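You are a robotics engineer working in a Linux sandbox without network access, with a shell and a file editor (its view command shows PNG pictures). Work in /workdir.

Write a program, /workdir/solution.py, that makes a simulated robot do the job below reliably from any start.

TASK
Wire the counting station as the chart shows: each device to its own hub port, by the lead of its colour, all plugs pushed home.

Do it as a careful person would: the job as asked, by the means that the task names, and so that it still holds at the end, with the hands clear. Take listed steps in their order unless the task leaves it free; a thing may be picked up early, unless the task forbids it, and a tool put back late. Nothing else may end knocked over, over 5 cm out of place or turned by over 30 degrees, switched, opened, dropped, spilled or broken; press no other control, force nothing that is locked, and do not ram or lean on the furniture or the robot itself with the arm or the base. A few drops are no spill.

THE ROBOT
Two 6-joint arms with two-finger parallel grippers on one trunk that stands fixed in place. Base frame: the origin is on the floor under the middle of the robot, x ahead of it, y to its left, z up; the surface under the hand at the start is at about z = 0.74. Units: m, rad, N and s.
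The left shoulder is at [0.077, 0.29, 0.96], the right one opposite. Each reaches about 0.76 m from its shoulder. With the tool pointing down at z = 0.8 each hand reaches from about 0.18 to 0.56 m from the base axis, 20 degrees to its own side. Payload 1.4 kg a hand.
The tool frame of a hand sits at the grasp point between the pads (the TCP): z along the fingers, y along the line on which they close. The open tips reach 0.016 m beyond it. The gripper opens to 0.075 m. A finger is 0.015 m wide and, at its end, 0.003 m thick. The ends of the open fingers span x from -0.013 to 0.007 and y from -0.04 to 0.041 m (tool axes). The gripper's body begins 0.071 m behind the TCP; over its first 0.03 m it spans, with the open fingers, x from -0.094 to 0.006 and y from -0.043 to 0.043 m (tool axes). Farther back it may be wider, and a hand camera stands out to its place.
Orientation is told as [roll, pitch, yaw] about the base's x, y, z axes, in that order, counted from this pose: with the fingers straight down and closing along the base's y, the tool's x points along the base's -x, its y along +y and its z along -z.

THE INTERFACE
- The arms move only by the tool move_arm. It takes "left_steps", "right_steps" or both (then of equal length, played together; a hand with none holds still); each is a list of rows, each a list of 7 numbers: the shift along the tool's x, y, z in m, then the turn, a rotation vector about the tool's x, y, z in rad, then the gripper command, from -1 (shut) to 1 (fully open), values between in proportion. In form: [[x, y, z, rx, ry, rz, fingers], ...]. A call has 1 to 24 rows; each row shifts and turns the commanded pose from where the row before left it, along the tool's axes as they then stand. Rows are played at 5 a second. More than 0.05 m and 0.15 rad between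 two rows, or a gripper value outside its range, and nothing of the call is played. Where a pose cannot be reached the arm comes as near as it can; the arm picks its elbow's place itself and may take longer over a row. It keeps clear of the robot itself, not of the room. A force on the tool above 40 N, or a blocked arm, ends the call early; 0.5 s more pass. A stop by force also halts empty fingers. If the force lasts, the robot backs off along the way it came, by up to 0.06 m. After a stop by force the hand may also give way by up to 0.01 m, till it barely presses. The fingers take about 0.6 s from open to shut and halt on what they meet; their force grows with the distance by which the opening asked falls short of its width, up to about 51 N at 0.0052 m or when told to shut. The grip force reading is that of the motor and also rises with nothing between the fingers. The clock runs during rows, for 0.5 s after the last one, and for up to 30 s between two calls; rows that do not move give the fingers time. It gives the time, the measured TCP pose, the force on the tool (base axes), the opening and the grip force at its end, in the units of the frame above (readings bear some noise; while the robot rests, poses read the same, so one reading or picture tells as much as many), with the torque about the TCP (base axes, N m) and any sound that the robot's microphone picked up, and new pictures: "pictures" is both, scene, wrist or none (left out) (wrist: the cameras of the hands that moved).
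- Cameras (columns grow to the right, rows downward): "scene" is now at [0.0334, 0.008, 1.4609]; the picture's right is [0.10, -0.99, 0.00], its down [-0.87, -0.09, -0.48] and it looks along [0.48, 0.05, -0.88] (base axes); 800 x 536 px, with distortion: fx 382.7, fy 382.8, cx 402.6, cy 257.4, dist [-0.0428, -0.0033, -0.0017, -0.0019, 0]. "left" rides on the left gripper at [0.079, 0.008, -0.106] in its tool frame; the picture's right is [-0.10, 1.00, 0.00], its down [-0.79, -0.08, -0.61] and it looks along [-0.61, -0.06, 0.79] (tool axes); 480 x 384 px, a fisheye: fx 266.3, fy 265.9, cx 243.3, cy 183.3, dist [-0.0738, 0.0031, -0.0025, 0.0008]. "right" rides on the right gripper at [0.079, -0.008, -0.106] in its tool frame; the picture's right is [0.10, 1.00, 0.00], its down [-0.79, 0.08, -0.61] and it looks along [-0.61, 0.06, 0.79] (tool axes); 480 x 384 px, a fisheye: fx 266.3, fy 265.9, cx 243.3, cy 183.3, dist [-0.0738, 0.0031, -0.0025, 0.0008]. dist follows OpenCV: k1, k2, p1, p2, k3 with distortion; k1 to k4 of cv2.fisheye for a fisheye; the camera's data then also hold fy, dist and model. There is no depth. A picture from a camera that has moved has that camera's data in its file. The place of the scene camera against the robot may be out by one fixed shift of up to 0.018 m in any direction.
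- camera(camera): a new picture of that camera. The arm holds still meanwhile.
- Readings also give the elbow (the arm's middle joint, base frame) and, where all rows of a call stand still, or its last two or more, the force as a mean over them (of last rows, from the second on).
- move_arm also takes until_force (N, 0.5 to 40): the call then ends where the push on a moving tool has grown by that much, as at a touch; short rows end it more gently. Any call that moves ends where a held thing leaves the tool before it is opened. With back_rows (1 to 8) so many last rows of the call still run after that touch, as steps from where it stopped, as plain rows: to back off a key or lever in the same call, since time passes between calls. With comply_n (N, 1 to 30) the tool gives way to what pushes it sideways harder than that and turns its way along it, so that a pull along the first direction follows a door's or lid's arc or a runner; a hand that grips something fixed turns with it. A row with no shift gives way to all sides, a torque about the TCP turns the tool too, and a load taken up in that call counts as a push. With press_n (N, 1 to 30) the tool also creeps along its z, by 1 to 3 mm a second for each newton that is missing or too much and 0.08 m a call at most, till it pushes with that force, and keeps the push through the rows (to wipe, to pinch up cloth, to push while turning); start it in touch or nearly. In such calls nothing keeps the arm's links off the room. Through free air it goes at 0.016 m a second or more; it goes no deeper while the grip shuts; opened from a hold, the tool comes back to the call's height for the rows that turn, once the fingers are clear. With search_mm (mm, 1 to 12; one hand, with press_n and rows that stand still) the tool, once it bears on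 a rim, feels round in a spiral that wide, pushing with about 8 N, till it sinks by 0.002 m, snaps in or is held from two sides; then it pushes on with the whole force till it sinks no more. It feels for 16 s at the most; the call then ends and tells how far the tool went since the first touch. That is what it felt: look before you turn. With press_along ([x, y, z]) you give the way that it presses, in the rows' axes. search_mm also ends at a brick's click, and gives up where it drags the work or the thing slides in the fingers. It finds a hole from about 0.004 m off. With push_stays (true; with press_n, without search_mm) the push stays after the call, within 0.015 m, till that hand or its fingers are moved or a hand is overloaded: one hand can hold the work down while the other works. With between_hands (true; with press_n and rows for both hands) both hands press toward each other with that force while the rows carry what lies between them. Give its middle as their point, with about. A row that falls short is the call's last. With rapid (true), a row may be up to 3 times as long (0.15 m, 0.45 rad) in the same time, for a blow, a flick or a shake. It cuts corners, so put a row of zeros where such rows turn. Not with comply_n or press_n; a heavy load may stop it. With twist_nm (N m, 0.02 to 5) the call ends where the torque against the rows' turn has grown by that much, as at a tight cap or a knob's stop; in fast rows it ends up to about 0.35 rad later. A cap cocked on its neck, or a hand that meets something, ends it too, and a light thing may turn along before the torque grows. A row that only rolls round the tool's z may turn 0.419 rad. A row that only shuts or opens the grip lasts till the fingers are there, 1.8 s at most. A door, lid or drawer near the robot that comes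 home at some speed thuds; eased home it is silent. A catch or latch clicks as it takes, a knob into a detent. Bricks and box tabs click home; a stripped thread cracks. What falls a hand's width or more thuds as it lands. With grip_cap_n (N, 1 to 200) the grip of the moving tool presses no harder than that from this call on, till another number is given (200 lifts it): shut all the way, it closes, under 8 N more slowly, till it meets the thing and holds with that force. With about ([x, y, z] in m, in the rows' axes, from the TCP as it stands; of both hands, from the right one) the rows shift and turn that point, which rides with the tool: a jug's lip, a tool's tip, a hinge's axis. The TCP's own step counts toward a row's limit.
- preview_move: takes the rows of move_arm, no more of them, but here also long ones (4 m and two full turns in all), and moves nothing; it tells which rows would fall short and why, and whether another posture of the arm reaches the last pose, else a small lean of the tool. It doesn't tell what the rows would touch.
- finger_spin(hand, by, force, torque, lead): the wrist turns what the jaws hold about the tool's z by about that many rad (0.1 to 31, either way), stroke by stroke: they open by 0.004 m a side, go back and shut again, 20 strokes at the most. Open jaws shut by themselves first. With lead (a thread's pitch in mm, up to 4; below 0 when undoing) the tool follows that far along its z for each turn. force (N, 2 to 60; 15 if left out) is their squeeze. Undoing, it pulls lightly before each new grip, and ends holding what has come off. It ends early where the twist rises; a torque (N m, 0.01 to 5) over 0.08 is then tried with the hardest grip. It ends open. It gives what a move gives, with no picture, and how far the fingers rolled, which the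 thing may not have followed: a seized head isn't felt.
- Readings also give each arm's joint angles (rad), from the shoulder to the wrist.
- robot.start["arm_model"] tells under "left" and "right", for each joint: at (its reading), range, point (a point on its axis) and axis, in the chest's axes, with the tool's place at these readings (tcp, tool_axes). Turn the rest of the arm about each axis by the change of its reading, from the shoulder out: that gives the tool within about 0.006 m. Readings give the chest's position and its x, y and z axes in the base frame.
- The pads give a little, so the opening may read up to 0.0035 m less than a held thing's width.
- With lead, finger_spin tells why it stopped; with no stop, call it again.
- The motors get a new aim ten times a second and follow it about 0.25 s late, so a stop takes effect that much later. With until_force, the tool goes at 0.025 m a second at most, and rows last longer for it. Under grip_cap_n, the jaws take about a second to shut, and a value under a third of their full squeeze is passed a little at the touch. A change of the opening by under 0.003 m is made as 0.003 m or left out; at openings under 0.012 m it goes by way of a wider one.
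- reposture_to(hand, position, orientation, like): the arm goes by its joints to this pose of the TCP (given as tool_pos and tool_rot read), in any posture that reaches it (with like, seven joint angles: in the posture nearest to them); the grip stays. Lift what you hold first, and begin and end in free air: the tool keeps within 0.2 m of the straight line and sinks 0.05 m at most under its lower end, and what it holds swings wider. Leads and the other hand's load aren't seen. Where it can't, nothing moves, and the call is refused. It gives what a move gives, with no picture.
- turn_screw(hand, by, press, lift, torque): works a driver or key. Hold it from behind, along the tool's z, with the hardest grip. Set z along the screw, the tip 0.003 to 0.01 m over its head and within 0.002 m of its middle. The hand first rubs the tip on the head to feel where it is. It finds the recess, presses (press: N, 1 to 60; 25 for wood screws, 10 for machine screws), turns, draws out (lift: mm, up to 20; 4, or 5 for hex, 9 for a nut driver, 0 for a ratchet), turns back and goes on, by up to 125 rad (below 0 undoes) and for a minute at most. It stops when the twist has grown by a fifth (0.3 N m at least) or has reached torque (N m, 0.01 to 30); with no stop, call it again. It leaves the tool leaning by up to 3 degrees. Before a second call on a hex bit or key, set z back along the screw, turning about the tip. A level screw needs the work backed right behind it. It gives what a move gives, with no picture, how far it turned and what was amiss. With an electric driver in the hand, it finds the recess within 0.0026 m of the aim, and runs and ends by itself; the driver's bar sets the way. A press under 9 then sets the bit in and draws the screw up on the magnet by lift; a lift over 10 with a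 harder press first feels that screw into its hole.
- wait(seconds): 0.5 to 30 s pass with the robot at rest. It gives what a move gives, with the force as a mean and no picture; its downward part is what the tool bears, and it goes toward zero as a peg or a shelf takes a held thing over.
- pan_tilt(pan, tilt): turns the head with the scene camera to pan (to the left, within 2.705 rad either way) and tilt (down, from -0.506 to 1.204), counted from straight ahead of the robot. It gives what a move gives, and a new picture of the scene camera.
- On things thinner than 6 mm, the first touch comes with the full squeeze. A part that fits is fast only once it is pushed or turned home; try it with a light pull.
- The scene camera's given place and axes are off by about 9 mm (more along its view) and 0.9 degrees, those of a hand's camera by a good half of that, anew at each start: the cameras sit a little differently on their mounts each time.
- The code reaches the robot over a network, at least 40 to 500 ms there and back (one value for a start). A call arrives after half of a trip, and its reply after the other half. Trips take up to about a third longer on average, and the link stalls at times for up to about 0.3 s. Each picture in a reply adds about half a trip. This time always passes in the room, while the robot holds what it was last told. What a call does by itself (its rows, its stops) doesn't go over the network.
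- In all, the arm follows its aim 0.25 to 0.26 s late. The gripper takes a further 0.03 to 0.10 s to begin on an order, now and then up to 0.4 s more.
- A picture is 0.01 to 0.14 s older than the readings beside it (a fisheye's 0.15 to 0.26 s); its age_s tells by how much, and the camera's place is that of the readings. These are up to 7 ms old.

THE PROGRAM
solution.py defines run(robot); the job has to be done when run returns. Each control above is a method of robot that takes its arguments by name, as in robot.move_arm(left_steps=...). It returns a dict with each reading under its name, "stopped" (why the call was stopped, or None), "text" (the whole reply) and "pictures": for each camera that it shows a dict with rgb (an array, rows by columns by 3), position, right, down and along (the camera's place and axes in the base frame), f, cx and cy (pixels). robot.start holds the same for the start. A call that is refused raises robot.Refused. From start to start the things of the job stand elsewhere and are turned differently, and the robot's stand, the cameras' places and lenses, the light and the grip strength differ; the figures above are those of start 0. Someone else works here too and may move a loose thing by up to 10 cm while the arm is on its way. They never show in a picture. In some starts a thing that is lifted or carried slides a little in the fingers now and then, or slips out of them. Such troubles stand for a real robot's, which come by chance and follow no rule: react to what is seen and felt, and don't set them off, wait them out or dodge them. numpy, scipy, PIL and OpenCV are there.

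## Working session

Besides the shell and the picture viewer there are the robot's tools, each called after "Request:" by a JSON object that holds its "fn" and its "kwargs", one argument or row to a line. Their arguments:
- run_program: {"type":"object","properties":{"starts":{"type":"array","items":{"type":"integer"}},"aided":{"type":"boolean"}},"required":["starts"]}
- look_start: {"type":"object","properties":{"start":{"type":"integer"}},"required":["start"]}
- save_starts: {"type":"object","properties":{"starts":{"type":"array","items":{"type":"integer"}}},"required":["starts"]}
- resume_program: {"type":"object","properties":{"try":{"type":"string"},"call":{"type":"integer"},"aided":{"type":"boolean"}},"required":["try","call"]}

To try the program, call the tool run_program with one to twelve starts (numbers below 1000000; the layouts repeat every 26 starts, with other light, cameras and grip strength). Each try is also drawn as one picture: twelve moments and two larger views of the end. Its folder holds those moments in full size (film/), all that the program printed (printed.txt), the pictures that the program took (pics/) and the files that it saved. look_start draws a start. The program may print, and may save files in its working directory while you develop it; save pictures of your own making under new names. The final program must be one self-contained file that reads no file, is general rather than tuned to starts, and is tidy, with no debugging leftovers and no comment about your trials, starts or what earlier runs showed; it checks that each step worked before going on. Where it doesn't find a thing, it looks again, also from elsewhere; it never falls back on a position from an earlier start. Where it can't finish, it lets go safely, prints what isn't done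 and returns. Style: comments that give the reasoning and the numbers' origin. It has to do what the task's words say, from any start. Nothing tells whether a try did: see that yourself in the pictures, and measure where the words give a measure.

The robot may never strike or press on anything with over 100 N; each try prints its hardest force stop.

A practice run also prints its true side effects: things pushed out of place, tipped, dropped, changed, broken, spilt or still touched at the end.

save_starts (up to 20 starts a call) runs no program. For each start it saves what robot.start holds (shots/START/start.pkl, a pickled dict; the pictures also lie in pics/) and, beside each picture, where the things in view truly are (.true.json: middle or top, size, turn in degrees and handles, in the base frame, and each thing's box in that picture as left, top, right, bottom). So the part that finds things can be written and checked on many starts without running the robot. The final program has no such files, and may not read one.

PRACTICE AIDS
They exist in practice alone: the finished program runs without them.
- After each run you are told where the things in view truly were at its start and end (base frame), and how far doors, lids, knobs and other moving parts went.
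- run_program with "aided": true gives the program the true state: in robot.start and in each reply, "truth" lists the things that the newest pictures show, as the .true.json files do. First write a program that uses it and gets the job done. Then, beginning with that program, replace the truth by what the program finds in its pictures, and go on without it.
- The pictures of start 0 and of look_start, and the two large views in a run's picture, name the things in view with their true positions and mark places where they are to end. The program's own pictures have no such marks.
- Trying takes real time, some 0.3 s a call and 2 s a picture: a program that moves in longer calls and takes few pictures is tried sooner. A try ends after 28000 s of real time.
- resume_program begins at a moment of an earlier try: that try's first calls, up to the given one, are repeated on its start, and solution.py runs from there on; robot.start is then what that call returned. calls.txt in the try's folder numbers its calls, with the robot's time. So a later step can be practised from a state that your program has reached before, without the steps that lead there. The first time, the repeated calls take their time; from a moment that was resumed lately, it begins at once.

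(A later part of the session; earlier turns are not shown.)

```bash
cd /workdir; cat dev/p1_base.py dev/p2_arm.py
```

```text
from copy import copy
from itertools import permutations, product

import cv2
import numpy as np
from scipy.ndimage import map_coordinates
from scipy.spatial import cKDTree
from scipy.spatial.transform import Rotation

# ---------------------------------------------------------------------------
# The station. Its frame lies on the table under the middle of the hub's front:
# x runs into the devices, y to the left, z up. The devices are bolted down with
# their fronts in one plane. Sizes are measured from rectified hand pictures.
# ---------------------------------------------------------------------------
TABLE_Z = 0.74
LABEL_SIZE = (0.0397, 0.0408)   # each port sits in a label of its lead's colour
LABEL_DEPTH = 0.0005    # a label's thickness; from above, its upper edge is seen at the back
LABEL_Z = 0.040         # height of a label's middle
PORT_Z = 0.034          # height of a port's middle
PORTS = [               # name, y, the plug that it takes
    ("feeder", 0.3172, "barrel"), ("scale", 0.1806, "jack"),
    ("hub", 0.066, "flat"), ("hub", 0.022, "flat"),
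    ("hub", -0.022, "flat"), ("hub", -0.066, "flat"),
    ("scanner", -0.1651, "square"), ("printer", -0.2904, "slim")]
DEVICES = np.array([    # boxes as x from, x to, y from, y to, z from, z to, and the radius of their upright edges
    (0, 0.10, 0.270, 0.364, 0, 0.066, 0), (-0.004, 0.106, 0.262, 0.372, 0.07, 0.118, 0.055),    # feeder and its bowl
    (0, 0.11, 0.125, 0.236, 0, 0.075, 0), (0, 0.07, -0.090, 0.090, 0, 0.066, 0),                # scale, hub
    (0, 0.07, -0.204, -0.126, 0, 0.066, 0), (0.012, 0.068, -0.190, -0.140, 0, 0.142, 0),        # scanner and its head
    (0, 0.11, -0.341, -0.240, 0, 0.066, 0), (0.030, 0.11, -0.340, -0.240, 0, 0.105, 0)])        # printer and its roll
COLOURS = {             # hue from, hue to, least saturation (about half of a plug's own; the table has under 0.1)
    "red": (-28, 20, 0.36), "yellow": (33, 72, 0.40), "green": (88, 168, 0.27), "blue": (192, 255, 0.33)}


class Trouble(Exception):
    """A step did not work; the caller may try it afresh."""


# ---------------------------------------------------------------------------
# Poses: 4 x 4 matrices. A twist is a shift followed by a rotation vector.
# ---------------------------------------------------------------------------
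def turn(vector):
    return cv2.Rodrigues(np.asarray(vector, float))[0]


def rotvec(matrix):
    return Rotation.from_matrix(matrix).as_rotvec()


def pose(rotation=np.eye(3), place=(0, 0, 0)):
    out = np.eye(4)
    out[:3, :3], out[:3, 3] = rotation, place
    return out


def shift(x, y, z):
    return pose(place=(x, y, z))


def inverse(frame):
    return pose(frame[:3, :3].T, -frame[:3, :3].T @ frame[:3, 3])


def apply(frame, points):
    return np.asarray(points, float) @ frame[:3, :3].T + frame[:3, 3]


def twist_pose(twist):
    return pose(turn(twist[3:]), twist[:3])


def pose_twist(frame):
    return np.r_[frame[:3, 3], rotvec(frame[:3, :3])]


def euler(roll, pitch, yaw):
    return turn([0, 0, yaw]) @ turn([0, pitch, 0]) @ turn([roll, 0, 0])


def hand_axes(roll, pitch, yaw):
    return euler(roll, pitch, yaw) @ np.diag([-1.0, 1.0, -1.0])


def hand_angles(frame):
    return Rotation.from_matrix(frame[:3, :3] @ np.diag([-1.0, 1.0, -1.0])).as_euler("xyz")


def raised(frame, height):
    """The pose moved straight up to that height, unless it is higher already."""
    return shift(0, 0, max(0, height - frame[2, 3])) @ frame


def heading(frame):
    return np.arctan2(frame[1, 0], frame[0, 0])


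def tilt(frame):
    """How far a frame's x points down."""
    return -np.arcsin(np.clip(frame[2, 0], -1, 1))


def wrap(angle):
    return (angle + np.pi) % (2 * np.pi) - np.pi


def unit(vectors):
    return vectors / (np.linalg.norm(vectors, axis=-1, keepdims=True) + 1e-12)


# ---------------------------------------------------------------------------
# Pictures
# ---------------------------------------------------------------------------
def sample(image, pixels):
    """Bilinear values of a one-channel image; 0 outside of it."""
    return map_coordinates(image, [pixels[..., 1], pixels[..., 0]], order=1)


class View:
    """One picture with its lens, its colour masks and its camera's pose."""

    def __init__(self, picture):
        self.lens = picture
        axes = np.array([picture["right"], picture["down"], picture["along"]]).T
        self.told = pose(Rotation.from_matrix(axes).as_matrix(), picture["position"])
        self.pose = self.told
        rgb = picture["rgb"].astype(np.float32)
        # Most of what is in view is grey, which gives the camera's colour cast.
        top, low = rgb.max(2), rgb.min(2)
        grey = rgb[(top > 60) & (top < 240) & (top - low < 0.3 * top)]
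        if len(grey):
            rgb /= np.median(grey / grey.mean(1, keepdims=True), axis=0)
        self.rgb = rgb
        smooth = cv2.GaussianBlur(rgb, (0, 0), 0.6)
        hue, saturation, self.value = cv2.split(cv2.cvtColor(smooth / 255, cv2.COLOR_RGB2HSV))
        saturation *= saturation * self.value > 0.075       # the grain of dark things is no colour
        self.tints = {colour: saturation / least * ((hue - a) % 360 < b - a)
                      for colour, (a, b, least) in COLOURS.items()}
        self.masks = {colour: (tint > 1).astype(np.float32) for colour, tint in self.tints.items()}

    def pixels(self, points):
        """Where points given in the camera's own frame appear."""
        lens, (x, y, z) = self.lens, np.moveaxis(np.asarray(points, float), -1, 0)
        d = lens["dist"]
        if lens["model"] == "fisheye":
            radius = np.hypot(x, y) + 1e-12
            angle = np.arctan2(radius, z)
            scale = angle * np.polyval([d[3], d[2], d[1], d[0], 1], np.minimum(angle, 1.6) ** 2) / radius
            u, v = x * scale, y * scale
        else:
            x, y = x / z, y / z
            r2 = np.minimum(x * x + y * y, 2.5)
            scale = np.polyval([d[4], d[1], d[0], 1], r2)
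            u = x * scale + 2 * d[2] * x * y + d[3] * (r2 + 2 * x * x)
            v = y * scale + d[2] * (r2 + 2 * y * y) + 2 * d[3] * x * y
        return np.stack([lens["f"] * u + lens["cx"], lens["fy"] * v + lens["cy"]], -1)

    def project(self, points):
        return self.pixels(apply(inverse(self.pose), points))

    def rays(self, pixels):
        lens = self.lens
        matrix = np.array([[lens["f"], 0, lens["cx"]], [0, lens["fy"], lens["cy"]], [0, 0, 1]])
        undo = cv2.fisheye.undistortPoints if lens["model"] == "fisheye" else cv2.undistortPoints
        flat = undo(np.asarray(pixels, float).reshape(-1, 1, 2), matrix, np.array(lens["dist"], float))
        return np.c_[flat[:, 0], np.ones(len(flat))] @ self.pose[:3, :3].T

    def on_level(self, pixels, height):
        """The points at that height which these pixels show."""
        rays = self.rays(pixels)
        return self.pose[:3, 3] + rays * (height - self.pose[2, 3]) / rays[:, 2:]

    def sees(self, pixels, margin=3):
        rows, columns = self.value.shape
        return np.all((pixels > margin) & (pixels < [columns - 1 - margin, rows - 1 - margin]), axis=-1)

    def edges(self, colour, pixels, normals, reach):
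        """How far along each normal the colour ends, to a part of a pixel; NaN for no edge."""
        # Sheen pales a plug and its glow tints the table, so a fall of the tint is sought, not a level.
        steps = np.arange(-reach - 2, reach + 2.01, 0.5)
        tint = np.minimum(sample(self.tints[colour], pixels[:, None] + steps[:, None] * normals[:, None]), 1.6)
        fall = tint[:, :-4] - tint[:, 4:]
        worth = np.where((tint[:, 4:] < 1) & (fall > 0.4), fall, 0) / (1 + (steps[2:-2] / (reach + 1)) ** 2)
        coarse = steps[2:-2][worth.argmax(1)]
        # The edge lies where the colour is half way from the inner to the outer one.
        fine = coarse[:, None] + np.arange(-2.25, 2.3, 0.25)
        line = pixels[:, None] + fine[..., None] * normals[:, None]
        colours = np.stack([sample(self.rgb[..., c], line) for c in range(3)], -1)
        contrast = colours[:, 0] - colours[:, -1]
        power = (contrast ** 2).sum(1)
        share = ((colours - colours[:, -1:]) * contrast[:, None]).sum(2) / (power[:, None] + 1e-6)
        found = fine[:, 0] + 0.25 * (np.clip(share, 0, 1).sum(1) - 0.5)
        good = (worth.max(1) > 0) & (power > 20 ** 2) & self.sees(line[:, 0]) & self.sees(line[:, -1])
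        return np.where(good, found, np.nan)


def slopes(function, steps):
    """Numerical Jacobian of a function of a vector at zero, and its value there."""
    value = function(np.zeros(len(steps)))
    return np.stack([(function(row) - value) / h for row, h in zip(np.diag(steps), steps)], -1), value


TWIST_STEPS = np.array([1e-5] * 3 + [1e-4] * 3)


# ---------------------------------------------------------------------------
# The labels, as marks that tell where a camera truly is
# ---------------------------------------------------------------------------
class Station:
    def __init__(self, frame, colours):
        self.frame = frame          # in the robot's base frame, as the head camera has it
        self.colours = colours      # of the labels, in the order of PORTS
        along = np.linspace(-0.4, 0.4, 13)
        rim = [(t, s / 2, 0, s) for s in (1, -1) for t in along] + [(s / 2, t, s, 0) for s in (1, -1) for t in along]
        rim = np.array(rim)
        self.rims = [np.c_[(rim[:, 1] + 0.5) * LABEL_DEPTH, [y, LABEL_Z] + rim[:, :2] * LABEL_SIZE]
                     for _, y, _ in PORTS]
        self.outward = np.c_[0 * rim[:, 0], rim[:, 2:]]

    def align(self, view):
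        """Swing the camera until the labels fall on their colours; good to a few pixels."""
        masks = {colour: cv2.GaussianBlur(mask, (0, 0), 2) for colour, mask in view.masks.items()}
        rims = np.array(self.rims)[:, ::3]
        points = apply(inverse(view.pose), np.stack([rims - 0.006 * self.outward[::3],
                                                     rims + 0.006 * self.outward[::3]], 1))
        best = np.zeros(3)
        for spacing, count in ((0.03, (6, 6, 2)), (0.01, (3, 3, 5))):
            grid = np.stack(np.meshgrid(*[np.arange(-n, n + 1) for n in count]), -1).reshape(-1, 3)
            swings = best + grid * spacing
            pixels = view.pixels(np.einsum("lspi,nij->lsnpj", points, Rotation.from_rotvec(swings).as_matrix()))
            score = sum(sample(masks[colour], at[0]).sum(1) - 0.5 * sample(masks[colour], at[1]).sum(1)
                        for colour, at in zip(self.colours, pixels))
            best = swings[score.argmax()]
        view.pose = view.pose @ pose(turn(best))

    def locate(self, view, doubt, hidden=None):
        """Fit view.pose to the labels' edges, given the covariance of its present value.

        Returns what the picture alone says about the pose (information matrix and
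        gradient), and the number of edge points that agree.
        """
        expected, prior = view.pose, np.linalg.inv(doubt)
        spread = view.lens["f"] * np.sqrt(np.trace(doubt[:3, :3]) / 0.18 ** 2 + np.trace(doubt[3:, 3:]))
        if spread > 14:
            self.align(view)
        for reach in ((9, 6, 3, 2) if spread > 4 else (5, 3, 2)):
            points, targets, normals = [np.zeros((0, 3))], [np.zeros((0, 2))], [np.zeros((0, 2))]
            for colour, rim in zip(self.colours, self.rims):
                pixels = view.project(rim)
                if np.ptp(pixels, axis=0).min() < 7 or not view.sees(pixels).any():
                    continue
                tangent = unit(view.project(rim + 1e-3 * np.cross(self.outward, [1, 0, 0])) - pixels)
                normal = tangent[:, ::-1] * [1, -1]
                normal *= np.sign(((pixels - pixels.mean(0)) * normal).sum(1))[:, None]
                found = view.edges(colour, pixels, normal, reach)
                good = np.isfinite(found)
                if hidden is not None:
                    good &= sample(hidden, pixels) < 0.5
                points.append(rim[good])
                targets.append((pixels + found[:, None] * normal)[good])
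                normals.append(normal[good])
            points, targets, normals = map(np.concatenate, (points, targets, normals))
            if len(points) < 20:
                view.pose = expected
                return np.zeros((6, 6)), np.zeros(6), 0
            for _ in range(3):
                jacobian, miss = slopes(lambda twist: (
                    (view.pixels(apply(inverse(view.pose @ twist_pose(twist)), points)) - targets) * normals).sum(1),
                    TWIST_STEPS)
                # Neighbouring edge points err together, so each counts as good to 0.6 px only.
                weight = 1 / (1 + (miss / (0.25 * reach)) ** 2) / 0.6 ** 2
                information, gradient = jacobian.T @ (weight[:, None] * jacobian), jacobian.T @ (weight * miss)
                step = -np.linalg.solve(information + prior,
                                        gradient + prior @ pose_twist(inverse(expected) @ view.pose))
                view.pose = view.pose @ twist_pose(step)
        return information, gradient + information @ step, int((np.abs(miss) < 0.8).sum())


def find_station(view):
    """The station in a head picture: the row of label-sized patches with the ports' spacing."""
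    patches = []
    for colour, mask in view.masks.items():
        solid = cv2.morphologyEx(cv2.morphologyEx(mask, cv2.MORPH_CLOSE, np.ones((3, 3))),
                                 cv2.MORPH_OPEN, np.ones((4, 4)))
        for outline in cv2.findContours(solid.astype(np.uint8), cv2.RETR_EXTERNAL, cv2.CHAIN_APPROX_NONE)[0]:
            points = view.on_level(outline[:, 0], TABLE_Z + LABEL_Z)[:, :2]
            if 0.025 < np.ptp(points[:, 1]) < 0.06 and np.ptp(points[:, 0]) < 0.06:
                patches.append((colour, (points.min(0) + points.max(0)) / 2))
    places = np.array([place for _, place in patches]).reshape(-1, 2)
    offsets = np.array([y for _, y, _ in PORTS])
    best = (np.inf, None, None)
    for place in places:
        for offset in offsets:
            for yaw in np.arange(-0.4, 0.41, 0.02):
                left = np.array([-np.sin(yaw), np.cos(yaw)])
                gaps = np.linalg.norm((place + np.outer(offsets - offset, left))[:, None] - places, axis=2)
                cost = np.minimum(gaps.min(1), 0.02).sum()
                if cost < best[0]:
                    best = (cost, pose(euler(0, 0, yaw), [*(place - offset * left), TABLE_Z]), gaps)
    _, frame, gaps = best
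    if frame is None or (gaps.min(1) < 0.016).sum() < 6:
        return None
    # A label's colour is the one that fills most of it, even if a lead runs across.
    view.pose = inverse(frame) @ view.told
    spots = np.stack(np.meshgrid([0], *[np.linspace(-0.012, 0.012, 7)] * 2), -1).reshape(-1, 3)
    colours = [max(COLOURS, key=lambda c: sample(view.masks[c], view.project(spots + [0, y, LABEL_Z])).sum())
               for y in offsets]
< truncated lines 306-414 >
...ts[:3], down)).sum(1)
        true = joints + self.errors[OFFSETS] + self.errors[SAG] * levers
        true[0] -= self.errors[LAG] * slack
        stand = twist_pose(self.errors[STAND]) @ self.base
        true_tool, axes, points = self.chain(true)
        return stand @ true_tool, axes @ stand[:3, :3].T, apply(stand, points), levers, tool

    def solve(self, goal, joints=None, margin=0.03):
        """Joint readings at which the tool truly is at the goal; None if it is out of reach."""
        joints = self.joints if joints is None else joints
        goal = inverse(self.local) @ goal
        for _ in range(40):
            tool, axes, points, _, _ = self.true_chain(joints, self.slack)
            miss = pose_twist(inverse(tool) @ goal)
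            if np.abs(miss).max() < 5e-5:
                return joints
            jacobian = twists_at(tool, axes, points)
            step = np.linalg.solve(jacobian.T @ jacobian + 1e-5 * np.eye(6), jacobian.T @ miss)
            moved = np.clip(joints + step * min(1, 0.5 / np.abs(step).max()),
                            self.limits[:, 0] + margin, self.limits[:, 1] - margin)
            if np.abs(moved - joints).max() < 1e-5:
                break
            joints = moved
        return None

    def reaches(self, *goals, margin=0.08):
        joints = self.home
        for goal in goals:
            # A quick test first: the last joint turns the hand by 2.06 rad from the arm's bearing at most.
            x, y, _ = goal[:3, 3] - apply(self.base, self.points[0])
            if np.hypot(x, y) > 0.68 or abs(hand_angles(goal)[2] - np.arctan2(y, x)) > 2.25:
                return False
            joints = self.solve(goal, joints, margin)
            if joints is None:
                return False
        return True

    def clearance(self, tool, opening, boxes):
        """The hand's least distance from the boxes, the table (but for the fingers) and the robot's own stand."""
        shape = hand_shape(opening)
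        points, radii = apply(tool, shape[:, :3]), shape[:, 3]
        # The stand's plate begins 0.16 m ahead of the base's origin and is 0.83 m high; the arm keeps off it.
        x, y, z = apply(inverse(self.base), points).T
        stand = np.maximum(np.maximum(x - 0.165, z - 0.835), np.abs(y) - 0.43) - radii
        table = (points[:, 2] - radii)[shape[:, 2] < -0.03]
        return min((box_gaps(points, boxes) - radii).min(), stand.min(), table.min() - 0.004)

    # -- readings -----------------------------------------------------------
    def note(self, reply):
        side = self.side
        joints = np.array(reply[side + "_joint angles"])[JOINTS]
        self.slack = np.clip(self.slack + (joints[0] - self.joints[0]) / PLAY, -1, 1)
        self.joints = joints
        self.read = pose(hand_axes(*reply[side + "_tool_rot"]), reply[side + "_tool_pos"])
        self.width = reply[side + "_width"]
        if reply.get("heard"):
            self.sounds.append(str(reply["heard"]))

    @property
    def pose(self):
        true, _, _, _, told = self.true_chain(self.joints, self.slack)
        return self.local @ true @ inverse(told) @ self.read

    def camera_model(self, joints, slack, told_camera):
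        """The camera's modelled pose, its Jacobian in the errors, and the scatter around it."""
        true, axes, points, levers, told = self.true_chain(joints, slack)
        camera = true @ inverse(told) @ told_camera @ twist_pose(self.errors[MOUNT])
        by_joint = twists_at(camera, axes, points)
        jacobian = np.c_[by_joint, by_joint * levers, -slack * by_joint[:, 0], np.eye(6),
                         np.vstack([camera[:3, :3].T, np.zeros((3, 3))]),
                         twists_at(camera, np.eye(3), np.zeros((3, 3)))]
        scatter = (by_joint * JOINT_SCATTER ** 2) @ by_joint.T + np.diag([2e-4] * 3 + [5e-4] * 3) ** 2
        return camera, jacobian, scatter

    def look(self, reply=None, hidden=None, learn=True):
        """A hand picture, located against the labels. The model learns from it, unless a load bends the arm."""
        if reply is None or self.side not in reply["pictures"]:
            reply = self.robot.camera(camera=self.side)
        view = View(reply["pictures"][self.side])
        state = (self.joints, self.slack, view.told)
        self.told_mount = inverse(self.read) @ view.told
        view.pose, jacobian, scatter = self.camera_model(*state)
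        doubt = jacobian @ self.covariance @ jacobian.T + scatter
        information, gradient, view.marks = self.station.locate(view, doubt, hidden and hidden(view))
        if view.marks >= 25:
            if learn:
                keep = np.eye(6) - information @ np.linalg.inv(information + np.linalg.inv(scatter))
                self.sightings.append((state, view.pose, keep @ information, keep @ gradient))
                self.calibrate()
            self.local = view.pose @ inverse(self.camera_model(*state)[0])
        else:
            view.pose = self.local @ self.camera_model(*state)[0]
        return view

    def finger_mask(self, view):
        """The pixels of a picture, this hand's or the other's, that the fingers cover."""
        canvas = np.zeros(view.value.shape, np.float32)
        for side in (1, -1):
            outline = finger_outline(self.width)
            inner = outline * [1, 0, 1] + [0, self.width / 2, 0]
            paint(canvas, view.project(apply(self.pose, np.r_[outline, inner] * [1, side, 1])))
        return canvas

    @property
    def mount(self):
        """The camera in the tool's frame."""
        return self.told_mount @ twist_pose(self.errors[MOUNT])

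    def note_fingertips(self, view):
        """Find the open fingers' ends against the table: they tie the camera to the tool."""
        grid = np.stack(np.meshgrid(*[np.arange(-30, 30, 0.25)] * 2), -1)
        for tip, sightings in zip(FINGERTIPS, self.tip_sightings):
            expected, behind = view.pixels(apply(inverse(self.mount), [tip, tip - [0, 0, 0.01]]))
            if not -0.24 < view.on_level(expected, 0)[0, 0] < -0.03:
                continue
            ahead = unit(expected - behind)
            pixels = expected + grid[..., :1] * ahead + grid[..., 1:] * ahead[::-1] * [1, -1]
            value = sample(view.value, pixels)
            dark, bright = np.percentile(value, 2), np.median(value[:, -40:])
            _, parts = cv2.connectedComponents((value < 0.55 * dark + 0.45 * bright).astype(np.uint8))
            finger = parts == np.bincount(parts[:, 0], minlength=2)[1:].argmax() + 1
            widths = finger.sum(0)
            end = int((widths > 4).sum())
            # A finger is a narrow wedge; anything else is dark background that merged with it.
            if bright > 1.7 * dark and 50 < end < 225 and 12 < widths[end - 16] < 44 > widths[end - 48] / 1.7:
                sightings.append(pixels[int(round(np.nonzero(finger[:, end - 16:end])[0].mean())), end])
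        self.eye = view
        self.calibrate()

    def fingertip_pixels(self):
        """The ends' places in the picture, once two sightings of each agree."""
        places = []
        for sightings in map(np.array, self.tip_sightings):
            agreeing = [sightings[np.linalg.norm(sightings - one, axis=1) < 1.5] for one in sightings]
            if max(map(len, agreeing), default=0) < 2:
                return None
            places.append(max(agreeing, key=len).mean(0))
        return np.array(places)

    def calibrate(self):
        """Least squares of the arm's errors over all pictures so far."""
        tips = self.fingertip_pixels()
        for _ in range(3 if len(self.sightings) < 8 else 1):
            information = np.diag(ERROR_SPREAD ** -2.0)
            gradient = information @ (self.errors - USUAL_ERRORS)
            for state, seen, weight, slope in self.sightings:
                camera, jacobian, _ = self.camera_model(*state)
                miss = pose_twist(inverse(seen) @ camera)
                trust = 1 / (1 + miss @ weight @ miss / 30)     # pictures in contact or amiss count less
                information += trust * jacobian.T @ weight @ jacobian
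                gradient += trust * jacobian.T @ (weight @ miss + slope)
            if tips is not None:
                jacobian, miss = slopes(lambda twist: (self.eye.pixels(
                    apply(inverse(self.mount @ twist_pose(twist)), FINGERTIPS)) - tips).ravel() / 0.5, TWIST_STEPS)
                information[MOUNT, MOUNT] += jacobian.T @ jacobian
                gradient[MOUNT] += jacobian.T @ miss
            self.covariance = np.linalg.inv(information)
            self.errors = self.errors - self.covariance @ gradient

    # -- motion -------------------------------------------------------------
    def play(self, rows, picture=False, may_stop=False):
        """Send rows of (shift, turn) at the present opening, and follow the commanded pose."""
        grip = float(np.clip(2 * self.opening / OPEN_WIDTH - 1, -1, 1))
        for first in range(0, len(rows), 24):
            part, last = rows[first:first + 24], first + 24 >= len(rows)
            reply = self.robot.move_arm(**{self.side + "_steps": [[*map(float, row), grip] for row in part]},
                                        pictures="wrist" if picture and last else "none", grip_cap_n=self.squeeze)
            self.note(reply)
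            for row in part:
                self.command = self.command @ twist_pose(np.asarray(row, float))
            # After a stop the robot goes on from where it is.
            why = reply["stopped"] or ("out of reach" in reply["text"] and "out of reach")
            if why:
                self.command = self.read
                if not may_stop:
                    raise Trouble(f"the {self.side} arm stopped ({why})")
                break
        return reply

    def rows_to(self, commands, speeds):
        """Rows through these commanded poses, in m/s (one for all, or one each); a repeated pose is a pause."""
        rows, now = [], self.command
        for goal, speed in zip(commands, np.broadcast_to(speeds, len(commands))):
            travel, swing = goal[:3, 3] - now[:3, 3], rotvec(now[:3, :3].T @ goal[:3, :3])
            count = int(max(np.linalg.norm(travel) / min(speed / 5, 0.048),
                            np.linalg.norm(swing) / min(speed * 0.9, 0.14)) + 1)
            for _ in range(count):
                rows.append(np.r_[now[:3, :3].T @ travel, swing] / count)
                now = now @ twist_pose(rows[-1])
        return rows

    def nudge(self, x, y, z, speed, picture=False):
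        """Shift the hand along the station's axes, as far as it will go."""
        rows = self.rows_to([inverse(self.base) @ shift(x, y, z) @ self.base @ self.command], speed)
        return self.play(rows + [np.zeros(6)] * picture, picture, may_stop=True)

    def touch_down(self, level=0.0):
        """Lower the hand until a finger's end is at that level. Friction may swallow the first centimetre."""
        for _ in range(3):
            height = apply(self.pose, FINGER_END)[2] - abs(self.pose[2, 1]) * self.width / 2 - level
            if height < 0.0015 or self.read[2, 3] - self.command[2, 3] > 0.009:     # there, or held up by something
                break
            self.nudge(0, 0, -height - 0.002, 0.05)

    def joints_for(self, goal, near=None):
        for joints in (near, self.home):
            joints = self.solve(goal, joints)
            if joints is not None:
                return joints
        raise Trouble(f"the {self.side} hand cannot reach {goal[:3, 3].round(3)}")

    def wind_up(self, joints, point, force):
        """How far the soft joints' commands must lead, for a point of the tool to push with this force."""
        tool, axes, points, _, _ = self.true_chain(joints, self.slack)
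        return np.cross(axes, apply(tool, point) - points) @ force / STIFFNESS

    def move(self, *goals, speed=0.2, rest=0, picture=False):
        """Go through true poses; speed in m/s. The yaw never passes 180 degrees, which no wrist can."""
        commands, now, joints = [], self.pose, self.joints
        for goal in goals:
            a, b = (np.r_[frame[:3, 3], hand_angles(frame)] for frame in (now, goal))
            count = int(max(np.linalg.norm((b - a)[:3]) / min(speed / 5, 0.048),
                            np.linalg.norm((b - a)[3:]) / min(speed * 0.9, 0.14)) * 1.1 + 1)
            way = [joints]
            for point in np.linspace(a, b, count + 1)[1:]:
                way.append(self.solve(pose(hand_axes(*point[3:]), point[:3]), way[-1]))
                if way[-1] is None:     # the straight way leaves the reach; the way by the joints never does
                    way = np.linspace(joints, self.joints_for(goal, joints), count + 1)
                    break
            commands += [self.chain(step)[0] for step in way[1:]]
            now, joints = goal, way[-1]
        return self.play(self.rows_to(commands, speed) + [np.zeros(6)] * (rest + picture), picture)

    def travel(self, goal, height=SAFE_Z, **options):
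        """Straight up, across at that height, and straight down to the goal."""
        self.local = np.eye(4)
        return self.move(self.highest(self.pose, height), self.highest(goal, height), goal, **options)

    def highest(self, frame, height):
        """The pose raised as near to that height as the arm can."""
        for z in np.arange(height, frame[2, 3], -0.02):
            if self.reaches(raised(frame, z), margin=0.04):
                return raised(frame, z)
        return frame

    def grip(self, opening, rest=1, **options):
        self.opening = opening
        return self.play([np.zeros(6)] * rest, **options)

    def settle(self, goal, tolerance=0.0006, tries=5):
        """Friction leaves the tool millimetres off: add what is missing to the command."""
        for _ in range(tries):
            miss = pose_twist(inverse(self.pose) @ goal)
            if np.linalg.norm(miss[:3]) < tolerance and np.linalg.norm(miss[3:]) < 0.02:
                return True
            self.play(self.rows_to([self.command @ twist_pose(0.8 * miss)], 0.05))
        return False

    def park(self):
        """Up and out to the side, clear of the head camera's view and of the other arm."""
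        place, angles = [0.22, 0.47 * self.sign, TABLE_Z + 0.25], [0, -0.3, 0]
        aside = pose(hand_axes(*angles), place)
        if np.linalg.norm(self.read[:3, 3] - place) < 0.03:
            return
        self.local = np.eye(4)
        try:
            self.move(self.highest(self.pose, SAFE_Z), self.base @ aside, speed=0.24)
        except Trouble:     # too near to the robot's own body for the straight way: get clear of the table at least
            self.nudge(0, 0, max(0, SAFE_Z - self.pose[2, 3]), 0.1)
        # This makes the commanded pose exactly known again, whatever stops there were.
        self.note(self.robot.reposture_to(hand=self.side, position=place, orientation=angles))
        self.command = aside
```

```bash
cd /workdir; tail -n 12 dev/p1_base.py; sed -n 1,104p dev/p2_arm.py
```

```text
    view.pose = inverse(frame) @ view.told
    spots = np.stack(np.meshgrid([0], *[np.linspace(-0.012, 0.012, 7)] * 2), -1).reshape(-1, 3)
    colours = [max(COLOURS, key=lambda c: sample(view.masks[c], view.project(spots + [0, y, LABEL_Z])).sum())
               for y in offsets]
    if not sorted(colours[2:6]) == sorted(colours[:2] + colours[6:]) == sorted(COLOURS):
        return None
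    station = Station(frame, colours)
    station.locate(view, HEAD_DOUBT)
    return station


HEAD_DOUBT = np.diag([0.01] * 3 + [0.012] * 3) ** 2    # the head camera's told pose: about 1 cm and 0.7 degrees


# ---------------------------------------------------------------------------
# An arm. Its readings are degrees off, mostly by a fixed error in each joint, by
# sag and by play. Every hand picture that shows labels refines a model of these
# errors, so that poses can be given and read in the station's frame.
# ---------------------------------------------------------------------------
JOINTS = [0, 1, 3, 4, 5, 6]     # the readings list seven; the third is a dummy
OPEN_WIDTH = 0.075
LIGHT_GRIP, FIRM_GRIP = 14, 200     # N; fingers that close on the table could wedge the hand with their full force
PLAY = 0.0025                   # half the play in the base joint, rad
OFFSETS, SAG, LAG, MOUNT, STAND = slice(0, 6), slice(6, 12), 12, slice(13, 19), slice(19, 25)
USUAL_ERRORS = np.r_[np.zeros(6), 0, 0.009, 0.002, 0.03, 0.06, 0, PLAY, np.zeros(12)]
ERROR_SPREAD = np.r_[0.015, 0.015, 0.015, 0.05, 0.05, 0.07,         # joint zeros, rad
                     1e-6, 0.01, 0.01, 0.06, 0.06, 0.06,            # sag, rad for each m of lever
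                     0.001,                                         # play
                     [0.004] * 3, [0.006] * 3,                      # hand camera on its mount
                     0.015, 0.015, 0.003, 0.004, 0.003, 0.015]      # robot against the station
STIFFNESS = np.array([80, 80, 80, 10, 10, 10])      # N m for each rad that a joint trails its command
FRICTION_SPAN = np.array([0.012, 0.022, 0.022, 0.016, 0.008, 0.008])   # a joint may stay put while its command turns this far
JOINT_SCATTER = np.array([0.001, 0.0007, 0.001, 0.002, 0.002, 0.002])   # what the model leaves, rad
FINGERTIPS = np.array([[0.005, 0.039, 0.016], [0.005, -0.039, 0.016]])  # the open fingers' ends, as the camera sees them
FINGER_END = FINGERTIPS.mean(0)
SAFE_Z = 0.15                   # with the tool this high, the whole hand clears every device


def finger_outline(opening):
    """Corners of one finger in the tool's frame, from the hand's pictures and the robot's data."""
    return np.array([(0.005, 0.002, 0.016), (0.005, 0.007, -0.022), (0.008, 0.024, -0.058),
                     (-0.004, 0.002, 0.016), (-0.018, 0.003, -0.001), (-0.088, 0.012, -0.06)]) + [0, opening / 2, 0]


def hand_shape(opening):
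    """Spheres (x, y, z, radius) in the tool's frame that outline the hand."""
    tip, knee, heel, toe, nose, brow = finger_outline(opening)
    front, back = (-0.094, 0.046, -0.071), (0.008, 0.05, -0.071)
    lines = [(tip, knee), (knee, heel), (toe, nose), (nose, brow), (nose, heel), (brow, heel),
             (front, back), (front, (-0.094, 0, -0.071)), (back, (0.008, 0.05, -0.1))]
    points = np.concatenate([np.linspace(a, b, 8) for a, b in lines])
    points = np.r_[points, points * [1, -1, 1]]
    return np.r_[np.c_[points, np.zeros(len(points))], [CAMERA_BALL, (-0.04, 0, -0.15, 0.05)]]


CAMERA_BALL = (0.079, 0, -0.106, 0.026)


def box_gaps(points, boxes):
    """Each point's distance from the nearest of these boxes."""
    x, y, z = (np.maximum(boxes[:, 2 * axis] - points[:, axis, None], points[:, axis, None] - boxes[:, 2 * axis + 1])
               for axis in range(3))
    radii = boxes[:, 6]
    across = np.hypot(np.maximum(x + radii, 0), np.maximum(y + radii, 0)) - radii
    return np.hypot(np.maximum(across, 0), np.maximum(z, 0)).min(1)


def twists_at(frame, axes, points):
    """Columns: how the frame moves, in its own axes, for a turn about each of these lines."""
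    back = frame[:3, :3].T
    return np.vstack([back @ np.cross(axes, frame[:3, 3] - points).T, back @ axes.T])


class Arm:
    def __init__(self, robot, side):
        self.robot, self.side = robot, side
        self.sign = 1 if side == "left" else -1
        model, start = robot.start["arm_model"][side], robot.start
        chest = pose(np.array(start["chest axes"], float).T, start["chest position"])
        self.home = np.array(model["at"])[JOINTS]
        self.limits = np.array(model["range"])[JOINTS]
        self.points = apply(chest, np.array(model["point"])[JOINTS])
        self.axes = unit(np.array(model["axis"])[JOINTS] @ chest[:3, :3].T)
        self.tool = chest @ pose(Rotation.from_matrix(np.array(model["tool_axes"]).T).as_matrix(), model["tcp"])
        self.errors = USUAL_ERRORS.copy()
        self.covariance = np.diag(ERROR_SPREAD ** 2)
        self.sightings, self.tip_sightings = [], ([], [])
        self.station = None
        self.base = shift(0, 0, -TABLE_Z)   # the base frame in the station's, once that is found
        self.local = np.eye(4)      # what the last picture showed beyond the model
        self.joints, self.slack = self.home, 0.0
        self.sounds = []
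        self.note(start)
        self.command = self.read
        self.opening, self.squeeze = self.width, LIGHT_GRIP

    # -- kinematics ---------------------------------------------------------
    def chain(self, joints):
        """The tool's pose in the base frame, and the joints' axes and points."""
        frame, axes, points = np.eye(4), [], []
        for axis, point, angle in zip(self.axes, self.points, joints - self.home):
            axes.append(frame[:3, :3] @ axis)
            points.append(apply(frame, point))
            rotation = turn(axis * angle)
            frame = frame @ pose(rotation, point - rotation @ point)
        return frame @ self.tool, np.array(axes), np.array(points)

    def true_chain(self, joints, slack):
        """As chain, with the errors and in the station's frame; also each joint's lever for sag."""
        tool, axes, points = self.chain(joints)
        down, hand = [0, 0, -1], apply(tool, [-0.035, 0, -0.11])
        levers = (axes * np.cross(hand - points, down)).sum(1)
        levers[:3] += (axes[:3] * np.cross(points[3] - points[:3], down)).sum(1)
        true = joints + self.errors[OFFSETS] + self.errors[SAG] * levers
        true[0] -= self.errors[LAG] * slack
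        stand = twist_pose(self.errors[STAND]) @ self.base
```

```bash
cd /workdir; cat dev/p3_plug.py
```

```text
# ---------------------------------------------------------------------------
# Plugs. A plug's frame lies in the middle of its body's front, which is flush
# with the device once it is home; x runs along the metal tip, z is up in the port.
# ---------------------------------------------------------------------------
BODY, CONE = 0.028, 0.009    # lengths of every plug's body and of the cone behind it
LYING_SPREAD = [0.004, 0.004, 0.001, 0.01, 0.03, 0.1]   # how far off a silhouette's match leaves a plug's pose


class Shape:
    """A rounded body with a metal tip before it and a cone for the cable behind it (sizes in mm)."""

    def __init__(self, width, height, corner, tip, tip_width, tip_height):
        self.width, self.height, self.tip = np.array([width, height, tip]) / 1000
        self.round = width == height
        angles = np.radians([a + 90 * quarter for quarter in range(4) for a in (0, 30, 60, 90)])
        ring = np.c_[np.cos(angles), np.sin(angles)]
        centres = np.repeat([[1, 1], [-1, 1], [-1, -1], [1, -1]], 4, 0) * [width / 2 - corner, height / 2 - corner]
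        self.body = np.array([[x, *point] for bend in np.radians([0, 45, 90])
                              for x in (corner * (np.sin(bend) - 1), corner * (1 - np.sin(bend)) - 1000 * BODY)
                              for point in centres + ring * corner * np.cos(bend)]) / 1000
        self.cone = np.array([[x, *(point * radius)] for point in ring
                              for x, radius in ((-BODY, 0.004), (-BODY - CONE, 0.0026))])
        self.cable = np.array([[x, *(point * radius)] for point in ring
                               for x, radius in ((-BODY - CONE, 0.0023), (-BODY - CONE - 0.012, 0.005))])
        self.stub = np.array([[x, *(point * 0.0018)] for point in ring for x in (-BODY - CONE, -BODY - CONE - 0.014)])
        self.metal = np.array([[x, y * tip_width / 2, z * tip_height / 2]
                               for x in (0, tip) for y in (1, -1) for z in (1, -1)]) / 1000
        self.middle = np.array([-BODY / 2, 0, 0])

    def extent(self, angle):
        """Its size across, in a direction that is rolled by this angle from its width."""
        return self.width if self.round else self.width * abs(np.cos(angle)) + self.height * abs(np.sin(angle))


SHAPES = {"flat": Shape(16.8, 9.4, 1.9, 9, 12, 4.5), "square": Shape(14.8, 11.9, 1.9, 13, 12, 8),
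          "slim": Shape(12.7, 7.8, 1.6, 7, 8.3, 2.6), "barrel": Shape(10.7, 10.7, 3.5, 9, 5.5, 5.5),
          "jack": Shape(9.7, 9.7, 3.1, 14, 3.5, 3.5)}


def hull(pixels):
    """Indices of the convex outline of these pixels."""
    return cv2.convexHull(pixels.astype(np.float32), returnPoints=False)[:, 0]


def depth_inside(pixels, outline):
    """How far inside the convex outline of a set of points each pixel is; below 0 outside."""
    corners = outline[hull(outline)]
    sides = unit(np.roll(corners, -1, 0) - corners)
    gaps = pixels[:, None] - corners
    return (sides[:, 0] * gaps[..., 1] - sides[:, 1] * gaps[..., 0]).min(1)


def paint(canvas, pixels, value=1.0):
    cv2.fillConvexPoly(canvas, np.round(pixels[hull(pixels)] * 16).astype(np.int32), value, cv2.LINE_8, 4)


class Plug:
    def __init__(self, colour, kind, frame, shape=None):
        self.colour, self.kind, self.frame = colour, kind, frame
        self.shape = shape or SHAPES[kind]
        self.fill = self.score = 0.0    # share and area (mm2) of its silhouette that showed its colour
        self.match = self.support = 0.0     # share and number of its outline's points that the last picture bore out

    @property
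    def middle(self):
        return apply(self.frame, self.shape.middle)

    @property
    def roll(self):
        """How far it is rolled about its length."""
        return 0.0 if self.shape.round else np.arctan2(self.frame[2, 1], self.frame[2, 2])

    @property
    def footprint(self):
        """The outline of its body and cone on the table, in mm."""
        points = 1000 * apply(self.frame, np.r_[self.shape.body, self.shape.cone])[:, :2]
        return points[hull(points)].astype(np.float32)

    def silhouette(self, view, margin):
        canvas = np.zeros(view.value.shape, np.float32)
        for part in (self.shape.body, self.shape.cone, self.shape.stub):
            paint(canvas, view.project(apply(self.frame, part)))
        return cv2.dilate(canvas, np.ones((2 * margin + 1,) * 2))

    def outline(self, view):
        """Points of the plug's frame on its coloured outline, with their pixels and outward normals."""
        shape = self.shape
        body, cone, cable, metal = (view.project(apply(self.frame, part))
                                    for part in (shape.body, shape.cone, shape.cable, shape.metal))
        from_front = apply(inverse(self.frame), view.pose[:3, 3])[0] > 0
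        found = []
        for part, pixels, covers in ((shape.body, body, [cone, cable] + [metal] * bool(from_front)),
                                     (shape.cone, cone, [body, cable])):
            order = hull(pixels)
            order = np.r_[order, order[0]]
            sides = np.diff(pixels[order], axis=0)
            run = np.r_[0, np.cumsum(np.linalg.norm(sides, axis=1))]
            stations = np.arange(0.5, run[-1], 1.5)
            points = np.stack([np.interp(stations, run, column) for column in part[order].T], 1)
            at = view.project(apply(self.frame, points))
            normals = unit(sides[np.searchsorted(run, stations) - 1])[:, ::-1] * [1, -1]
            free = np.all([depth_inside(at, cover) < -1.2 for cover in covers], axis=0)
            found.append((points[free], at[free], normals[free]))
        return [np.concatenate(columns) for columns in zip(*found)]

    def moved(self, frame):
        return Plug(self.colour, self.kind, frame)

    def fit(self, view, spread, reaches=(5, 3, 2, 2), pivot=None, hidden=None):
        """Refine the pose on the colour's edges; spread is its doubt, as a twist of the pivot's frame."""
        expected = pose(euler(0, 0, heading(self.frame)), self.middle) if pivot is None else pivot
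        centre, prior = inverse(self.frame) @ expected, np.diag(np.asarray(spread, float) ** -2)
        for reach in reaches:
            points, pixels, normals = self.outline(view)
            shown = np.ones(len(pixels), bool) if hidden is None else sample(hidden, pixels) < 0.5
            found = view.edges(self.colour, pixels, normals, reach)
            good = np.isfinite(found) & shown
            if good.sum() < 8:
                self.match = self.support = 0.0
                return self
            points, normals = apply(inverse(centre), points[good]), normals[good]
            targets = pixels[good] + found[good, None] * normals
            for _ in range(2):
                now = self.frame @ centre
                jacobian, miss = slopes(lambda twist: (
                    (view.project(apply(now @ twist_pose(twist), points)) - targets) * normals).sum(1), TWIST_STEPS)
                weight = 1 / (1 + (miss / (0.3 * reach)) ** 2) / 0.7 ** 2
                step = -np.linalg.solve(jacobian.T @ (weight[:, None] * jacobian) + prior,
                                        jacobian.T @ (weight * miss) + prior @ pose_twist(inverse(expected) @ now))
                self.frame = now @ twist_pose(step) @ inverse(centre)
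        self.support = np.exp(-((miss + jacobian @ step) / 0.9) ** 2).sum()
        self.match = self.support / shown.sum()
        if self.frame[2, 2] < 0:    # every plug here also fits upside down, so its upper side counts as its top
            self.frame = self.frame @ pose(turn([np.pi, 0, 0]))
        return self

    def fit_lying(self, view, doubt, hidden=None):
        """The best fit near this plug's place. Its springy cable may hold its back up or keep it rolled."""
        spread = [doubt, doubt, 0.001, 0.01 if self.shape.round else 0.12, 0.08, 0.08]

        def trial(roll, angle=0.0, lift=0.0):
            level = lying(self.colour, self.kind, self.middle, heading(self.frame), roll).frame
            nose = pose(euler(0, 0, heading(level)), level[:3, 3] * [1, 1, 0])
            return (self.moved(nose @ pose(turn([0, angle, 0]), [0, 0, lift]) @ inverse(nose) @ level)
                    .fit(view, spread, pivot=nose @ shift(0, 0, lift), hidden=hidden))

        def best(fits):
            return max(fits, key=lambda plug: plug.match - 25 * plug.middle[2])     # in doubt, it lies low

        rolled = best(map(trial, (0,) if self.shape.round else (0, 0.3, -0.3, 0.7, -0.7, 1.15, -1.15, np.pi / 2)))
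        return best([rolled] + [trial(roll, *pitched) for roll in {0, rolled.roll}
                                for pitched in ((0.14, 0), (0.28, 0), (0.42, 0.002), (-0.14, 0.004))])

    def found_again(self, view, hidden=None):
        """As fit_lying, for a plug whose place is known to half a centimetre only."""
        plug = self.fit_lying(view, 0.004, hidden)
        if plug.match > 0.75:
            return plug
        return max((self.moved(shift(x, y, 0) @ self.frame).fit_lying(view, 0.003, hidden)
                    for x, y in product((-0.005, 0, 0.005), repeat=2)), key=lambda plug: plug.match)


class Pair(Plug):
    """A lead's two plugs side by side. A hand can take them as one, so that no end is left to swing about."""

    def __init__(self, plugs):
        axes = euler(0, 0, heading(plugs[0].frame + plugs[1].frame))
        (x0, y0, _), (x1, y1, _) = (plug.middle @ axes for plug in plugs)
        sides = [y + side * plug.shape.extent(plug.roll) / 2 for y, plug in zip((y0, y1), plugs) for side in (1, -1)]
        frame = pose(axes, axes @ [(x0 + x1 + BODY) / 2, (min(sides) + max(sides)) / 2, 0.005])
        super().__init__(plugs[0].colour, "pair", frame, Shape(1000 * np.ptp(sides), 10, 2, 0, 0, 0))
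        self.plugs, self.gap = plugs, np.ptp(sorted(sides)[1:3])
        self.match = min(plug.match for plug in plugs)
        # The fingers must pass on both sides, and then have both bodies between their pads.
        self.tidy = (self.shape.width < OPEN_WIDTH - 0.006 and abs(x0 - x1) < 0.014
                     and abs(wrap(heading(plugs[0].frame) - heading(plugs[1].frame))) < 0.8)

    def covers(self, view, hidden):
        """For each plug, what hides its outline: its mate, where the two are close."""
        return [np.maximum(hidden, mate.silhouette(view, 1) * (self.gap < 0.006)) for mate in self.plugs[::-1]]

    def fit_lying(self, view, doubt, hidden=0):
        return Pair([plug.fit_lying(view, doubt, cover) for plug, cover in zip(self.plugs, self.covers(view, hidden))])

    def found_again(self, view, hidden=0):
        return Pair([plug.found_again(view, cover) for plug, cover in zip(self.plugs, self.covers(view, hidden))])

    def squeezed(self, frame):
        """The pair as it lies once the fingers have pushed it together at this frame."""
        left, right = sorted(self.plugs, key=lambda plug: -plug.middle @ self.frame[:3, 1])
        return side_by_side(self.colour, (left.kind, right.kind), apply(frame, self.shape.middle), heading(frame))


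def lying(colour, kind, middle, yaw, roll=0.0):
    shape = SHAPES[kind]
    frame = pose(euler(roll, 0, yaw), [middle[0], middle[1], shape.extent(np.pi / 2 - roll) / 2])
    return Plug(colour, kind, frame @ shift(*-shape.middle))


def side_by_side(colour, kinds, middle, yaw):
    """Two plugs, from the left, as they lie when a hand has let go of them: their cables spring them 2 mm apart."""
    offsets = SHAPES[kinds[1]].width / 2 + 0.001, -SHAPES[kinds[0]].width / 2 - 0.001
    return Pair([lying(colour, kind, middle + euler(0, 0, yaw)[:, 1] * offset, yaw) for kind, offset in zip(kinds, offsets)])


def device_mask(view):
    """The pixels that show devices above a lying plug's height: their labels have the plugs' colours."""
    rows, columns = view.value.shape
    rays = view.rays(np.stack(np.meshgrid(np.arange(0.5, columns, 2), np.arange(0.5, rows, 2)), -1))
    hit = np.zeros(len(rays), bool)
    for x0, x1, y0, y1, z0, z1, _ in DEVICES:
        a, b = ((corner - view.pose[:3, 3]) / rays for corner in ([x0, y0, max(z0, 0.012)], [x1, y1, z1]))
        hit |= np.maximum(np.minimum(a, b).max(1), 0) < np.maximum(a, b).min(1)
    return cv2.resize(hit.reshape(rows // 2, -1).astype(np.float32), (columns, rows))


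def search(view, colour, kinds, hidden, area):
    """Every reading of what may be a plug of this colour in an area (x from, x to, y from, y to)."""
    # Its colour speaks for a plug, grey against it; what is hidden or shows another lead says nothing.
    signed = (view.masks[colour] + sum(view.masks.values()) - 1).clip(max=1) * (1 - hidden)
    # Seen from above in 2 mm cells, a plug is a spot that is thicker than the 4 mm cable.
    grid = np.stack(np.meshgrid(np.arange(area[0], area[1], 0.002), np.arange(area[2], area[3], 0.002), [0.005]), -1)
    grid = grid[:, :, 0]
    thickness = cv2.GaussianBlur(sample(np.maximum(signed, 0), view.project(grid)), (0, 0), 2.2)
    found = []
    for _ in range(6):
        peak = np.unravel_index(thickness.argmax(), thickness.shape)
        if thickness[peak] < 0.5:
            break
        thickness[np.linalg.norm(grid - grid[peak], axis=2) < 0.016] = 0
        found += match_at(view, signed, colour, kinds, grid[peak])
    return [plug for plug in found if plug.fill > 0.5 and plug.match > 0.4]


def share_out(readings, kinds):
    """One plug of each kind, each in a place of its own, such that they explain the most."""
    def worth(plugs):
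        plugs = [plug for plug in plugs if plug]
        shared = cv2.intersectConvexConvex(*(plug.footprint for plug in plugs))[0] if len(plugs) == 2 else 0
        return sum(plug.score for plug in plugs) - 3 * shared

    choices = product(*[[None] + [plug for plug in readings if plug.kind == kind] for kind in kinds])
    return dict(zip(kinds, max(choices, key=worth)))


def match_at(view, signed, colour, kinds, spot):
    """For each kind and way of lying, the plug near the spot whose silhouette covers the most colour."""
    centre = view.project(spot)
    scale = np.linalg.norm(view.project(spot + 0.001 * view.pose[:3, 0]) - centre)      # px for a mm
    zoom, half, slack = 1.5 / scale, 68, 15     # work at 1.5 px for a mm
    patch = cv2.warpAffine(signed, np.array([[zoom, 0, half + slack - zoom * centre[0]],
                                             [0, zoom, half + slack - zoom * centre[1]]]), (2 * (half + slack) + 1,) * 2)

    def laid(way, middle, yaw):
        if way[1] in SHAPES:
            return side_by_side(colour, way, middle, yaw).plugs
        return [lying(colour, way[0], middle, yaw, way[1])]

    def trial(way, middle, yaw):
        plugs = laid(way, middle, yaw)
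        level = plugs[0].middle[2]
        origin = view.project([*middle[:2], level])
        canvas = np.zeros((2 * half + 1,) * 2, np.float32)
        for plug in plugs:
            # The cone and the first of the cable tell the back from the front.
            for part, weight in ((plug.shape.stub, 0.6), (plug.shape.cone, 1), (plug.shape.body, 1)):
                paint(canvas, (view.project(apply(plug.frame, part)) - origin) * zoom + half, weight)
        _, covered, _, at = cv2.minMaxLoc(cv2.matchTemplate(patch, canvas, cv2.TM_CCORR))
        return covered, covered / canvas.sum(), view.on_level(centre + (np.array(at) - slack) / zoom, level)[0], yaw

    # One plug lies flat or on edge; or the two lie side by side and look like one spot.
    ways = [(kind, roll) for kind in kinds for roll in (0, np.pi / 2)[:2 - SHAPES[kind].round]]
    found = []
    for way in ways + list(permutations(kinds, 2)):
        rough = max((trial(way, spot, yaw) for yaw in np.radians(np.arange(0, 360, 15))), key=lambda result: result[0])
        for back in (0, np.pi):
            covered, fill, middle, yaw = max((trial(way, rough[2], rough[3] + back + change)
                                              for change in (-0.12, 0, 0.12)), key=lambda result: result[0])
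            plugs = laid(way, middle, yaw)
            if len(plugs) == 2 and fill < 0.65:
                continue
            for plug, cover in zip(plugs, Pair(plugs).covers(view, 0) if len(plugs) == 2 else [None]):
                share = plug.shape.width / sum(other.shape.width for other in plugs)
                plug.fit(view, LYING_SPREAD, (3, 2, 2), hidden=cover)
                # Standing on edge is the rarer way to lie, so it has to be clearly better.
                worth = (0.6 + 0.4 * plug.match) * (1 - 0.06 * (abs(plug.roll) > 1))
                plug.fill, plug.score = fill, share * covered / 1.5 ** 2 * worth
                found.append(plug)
    return found
```

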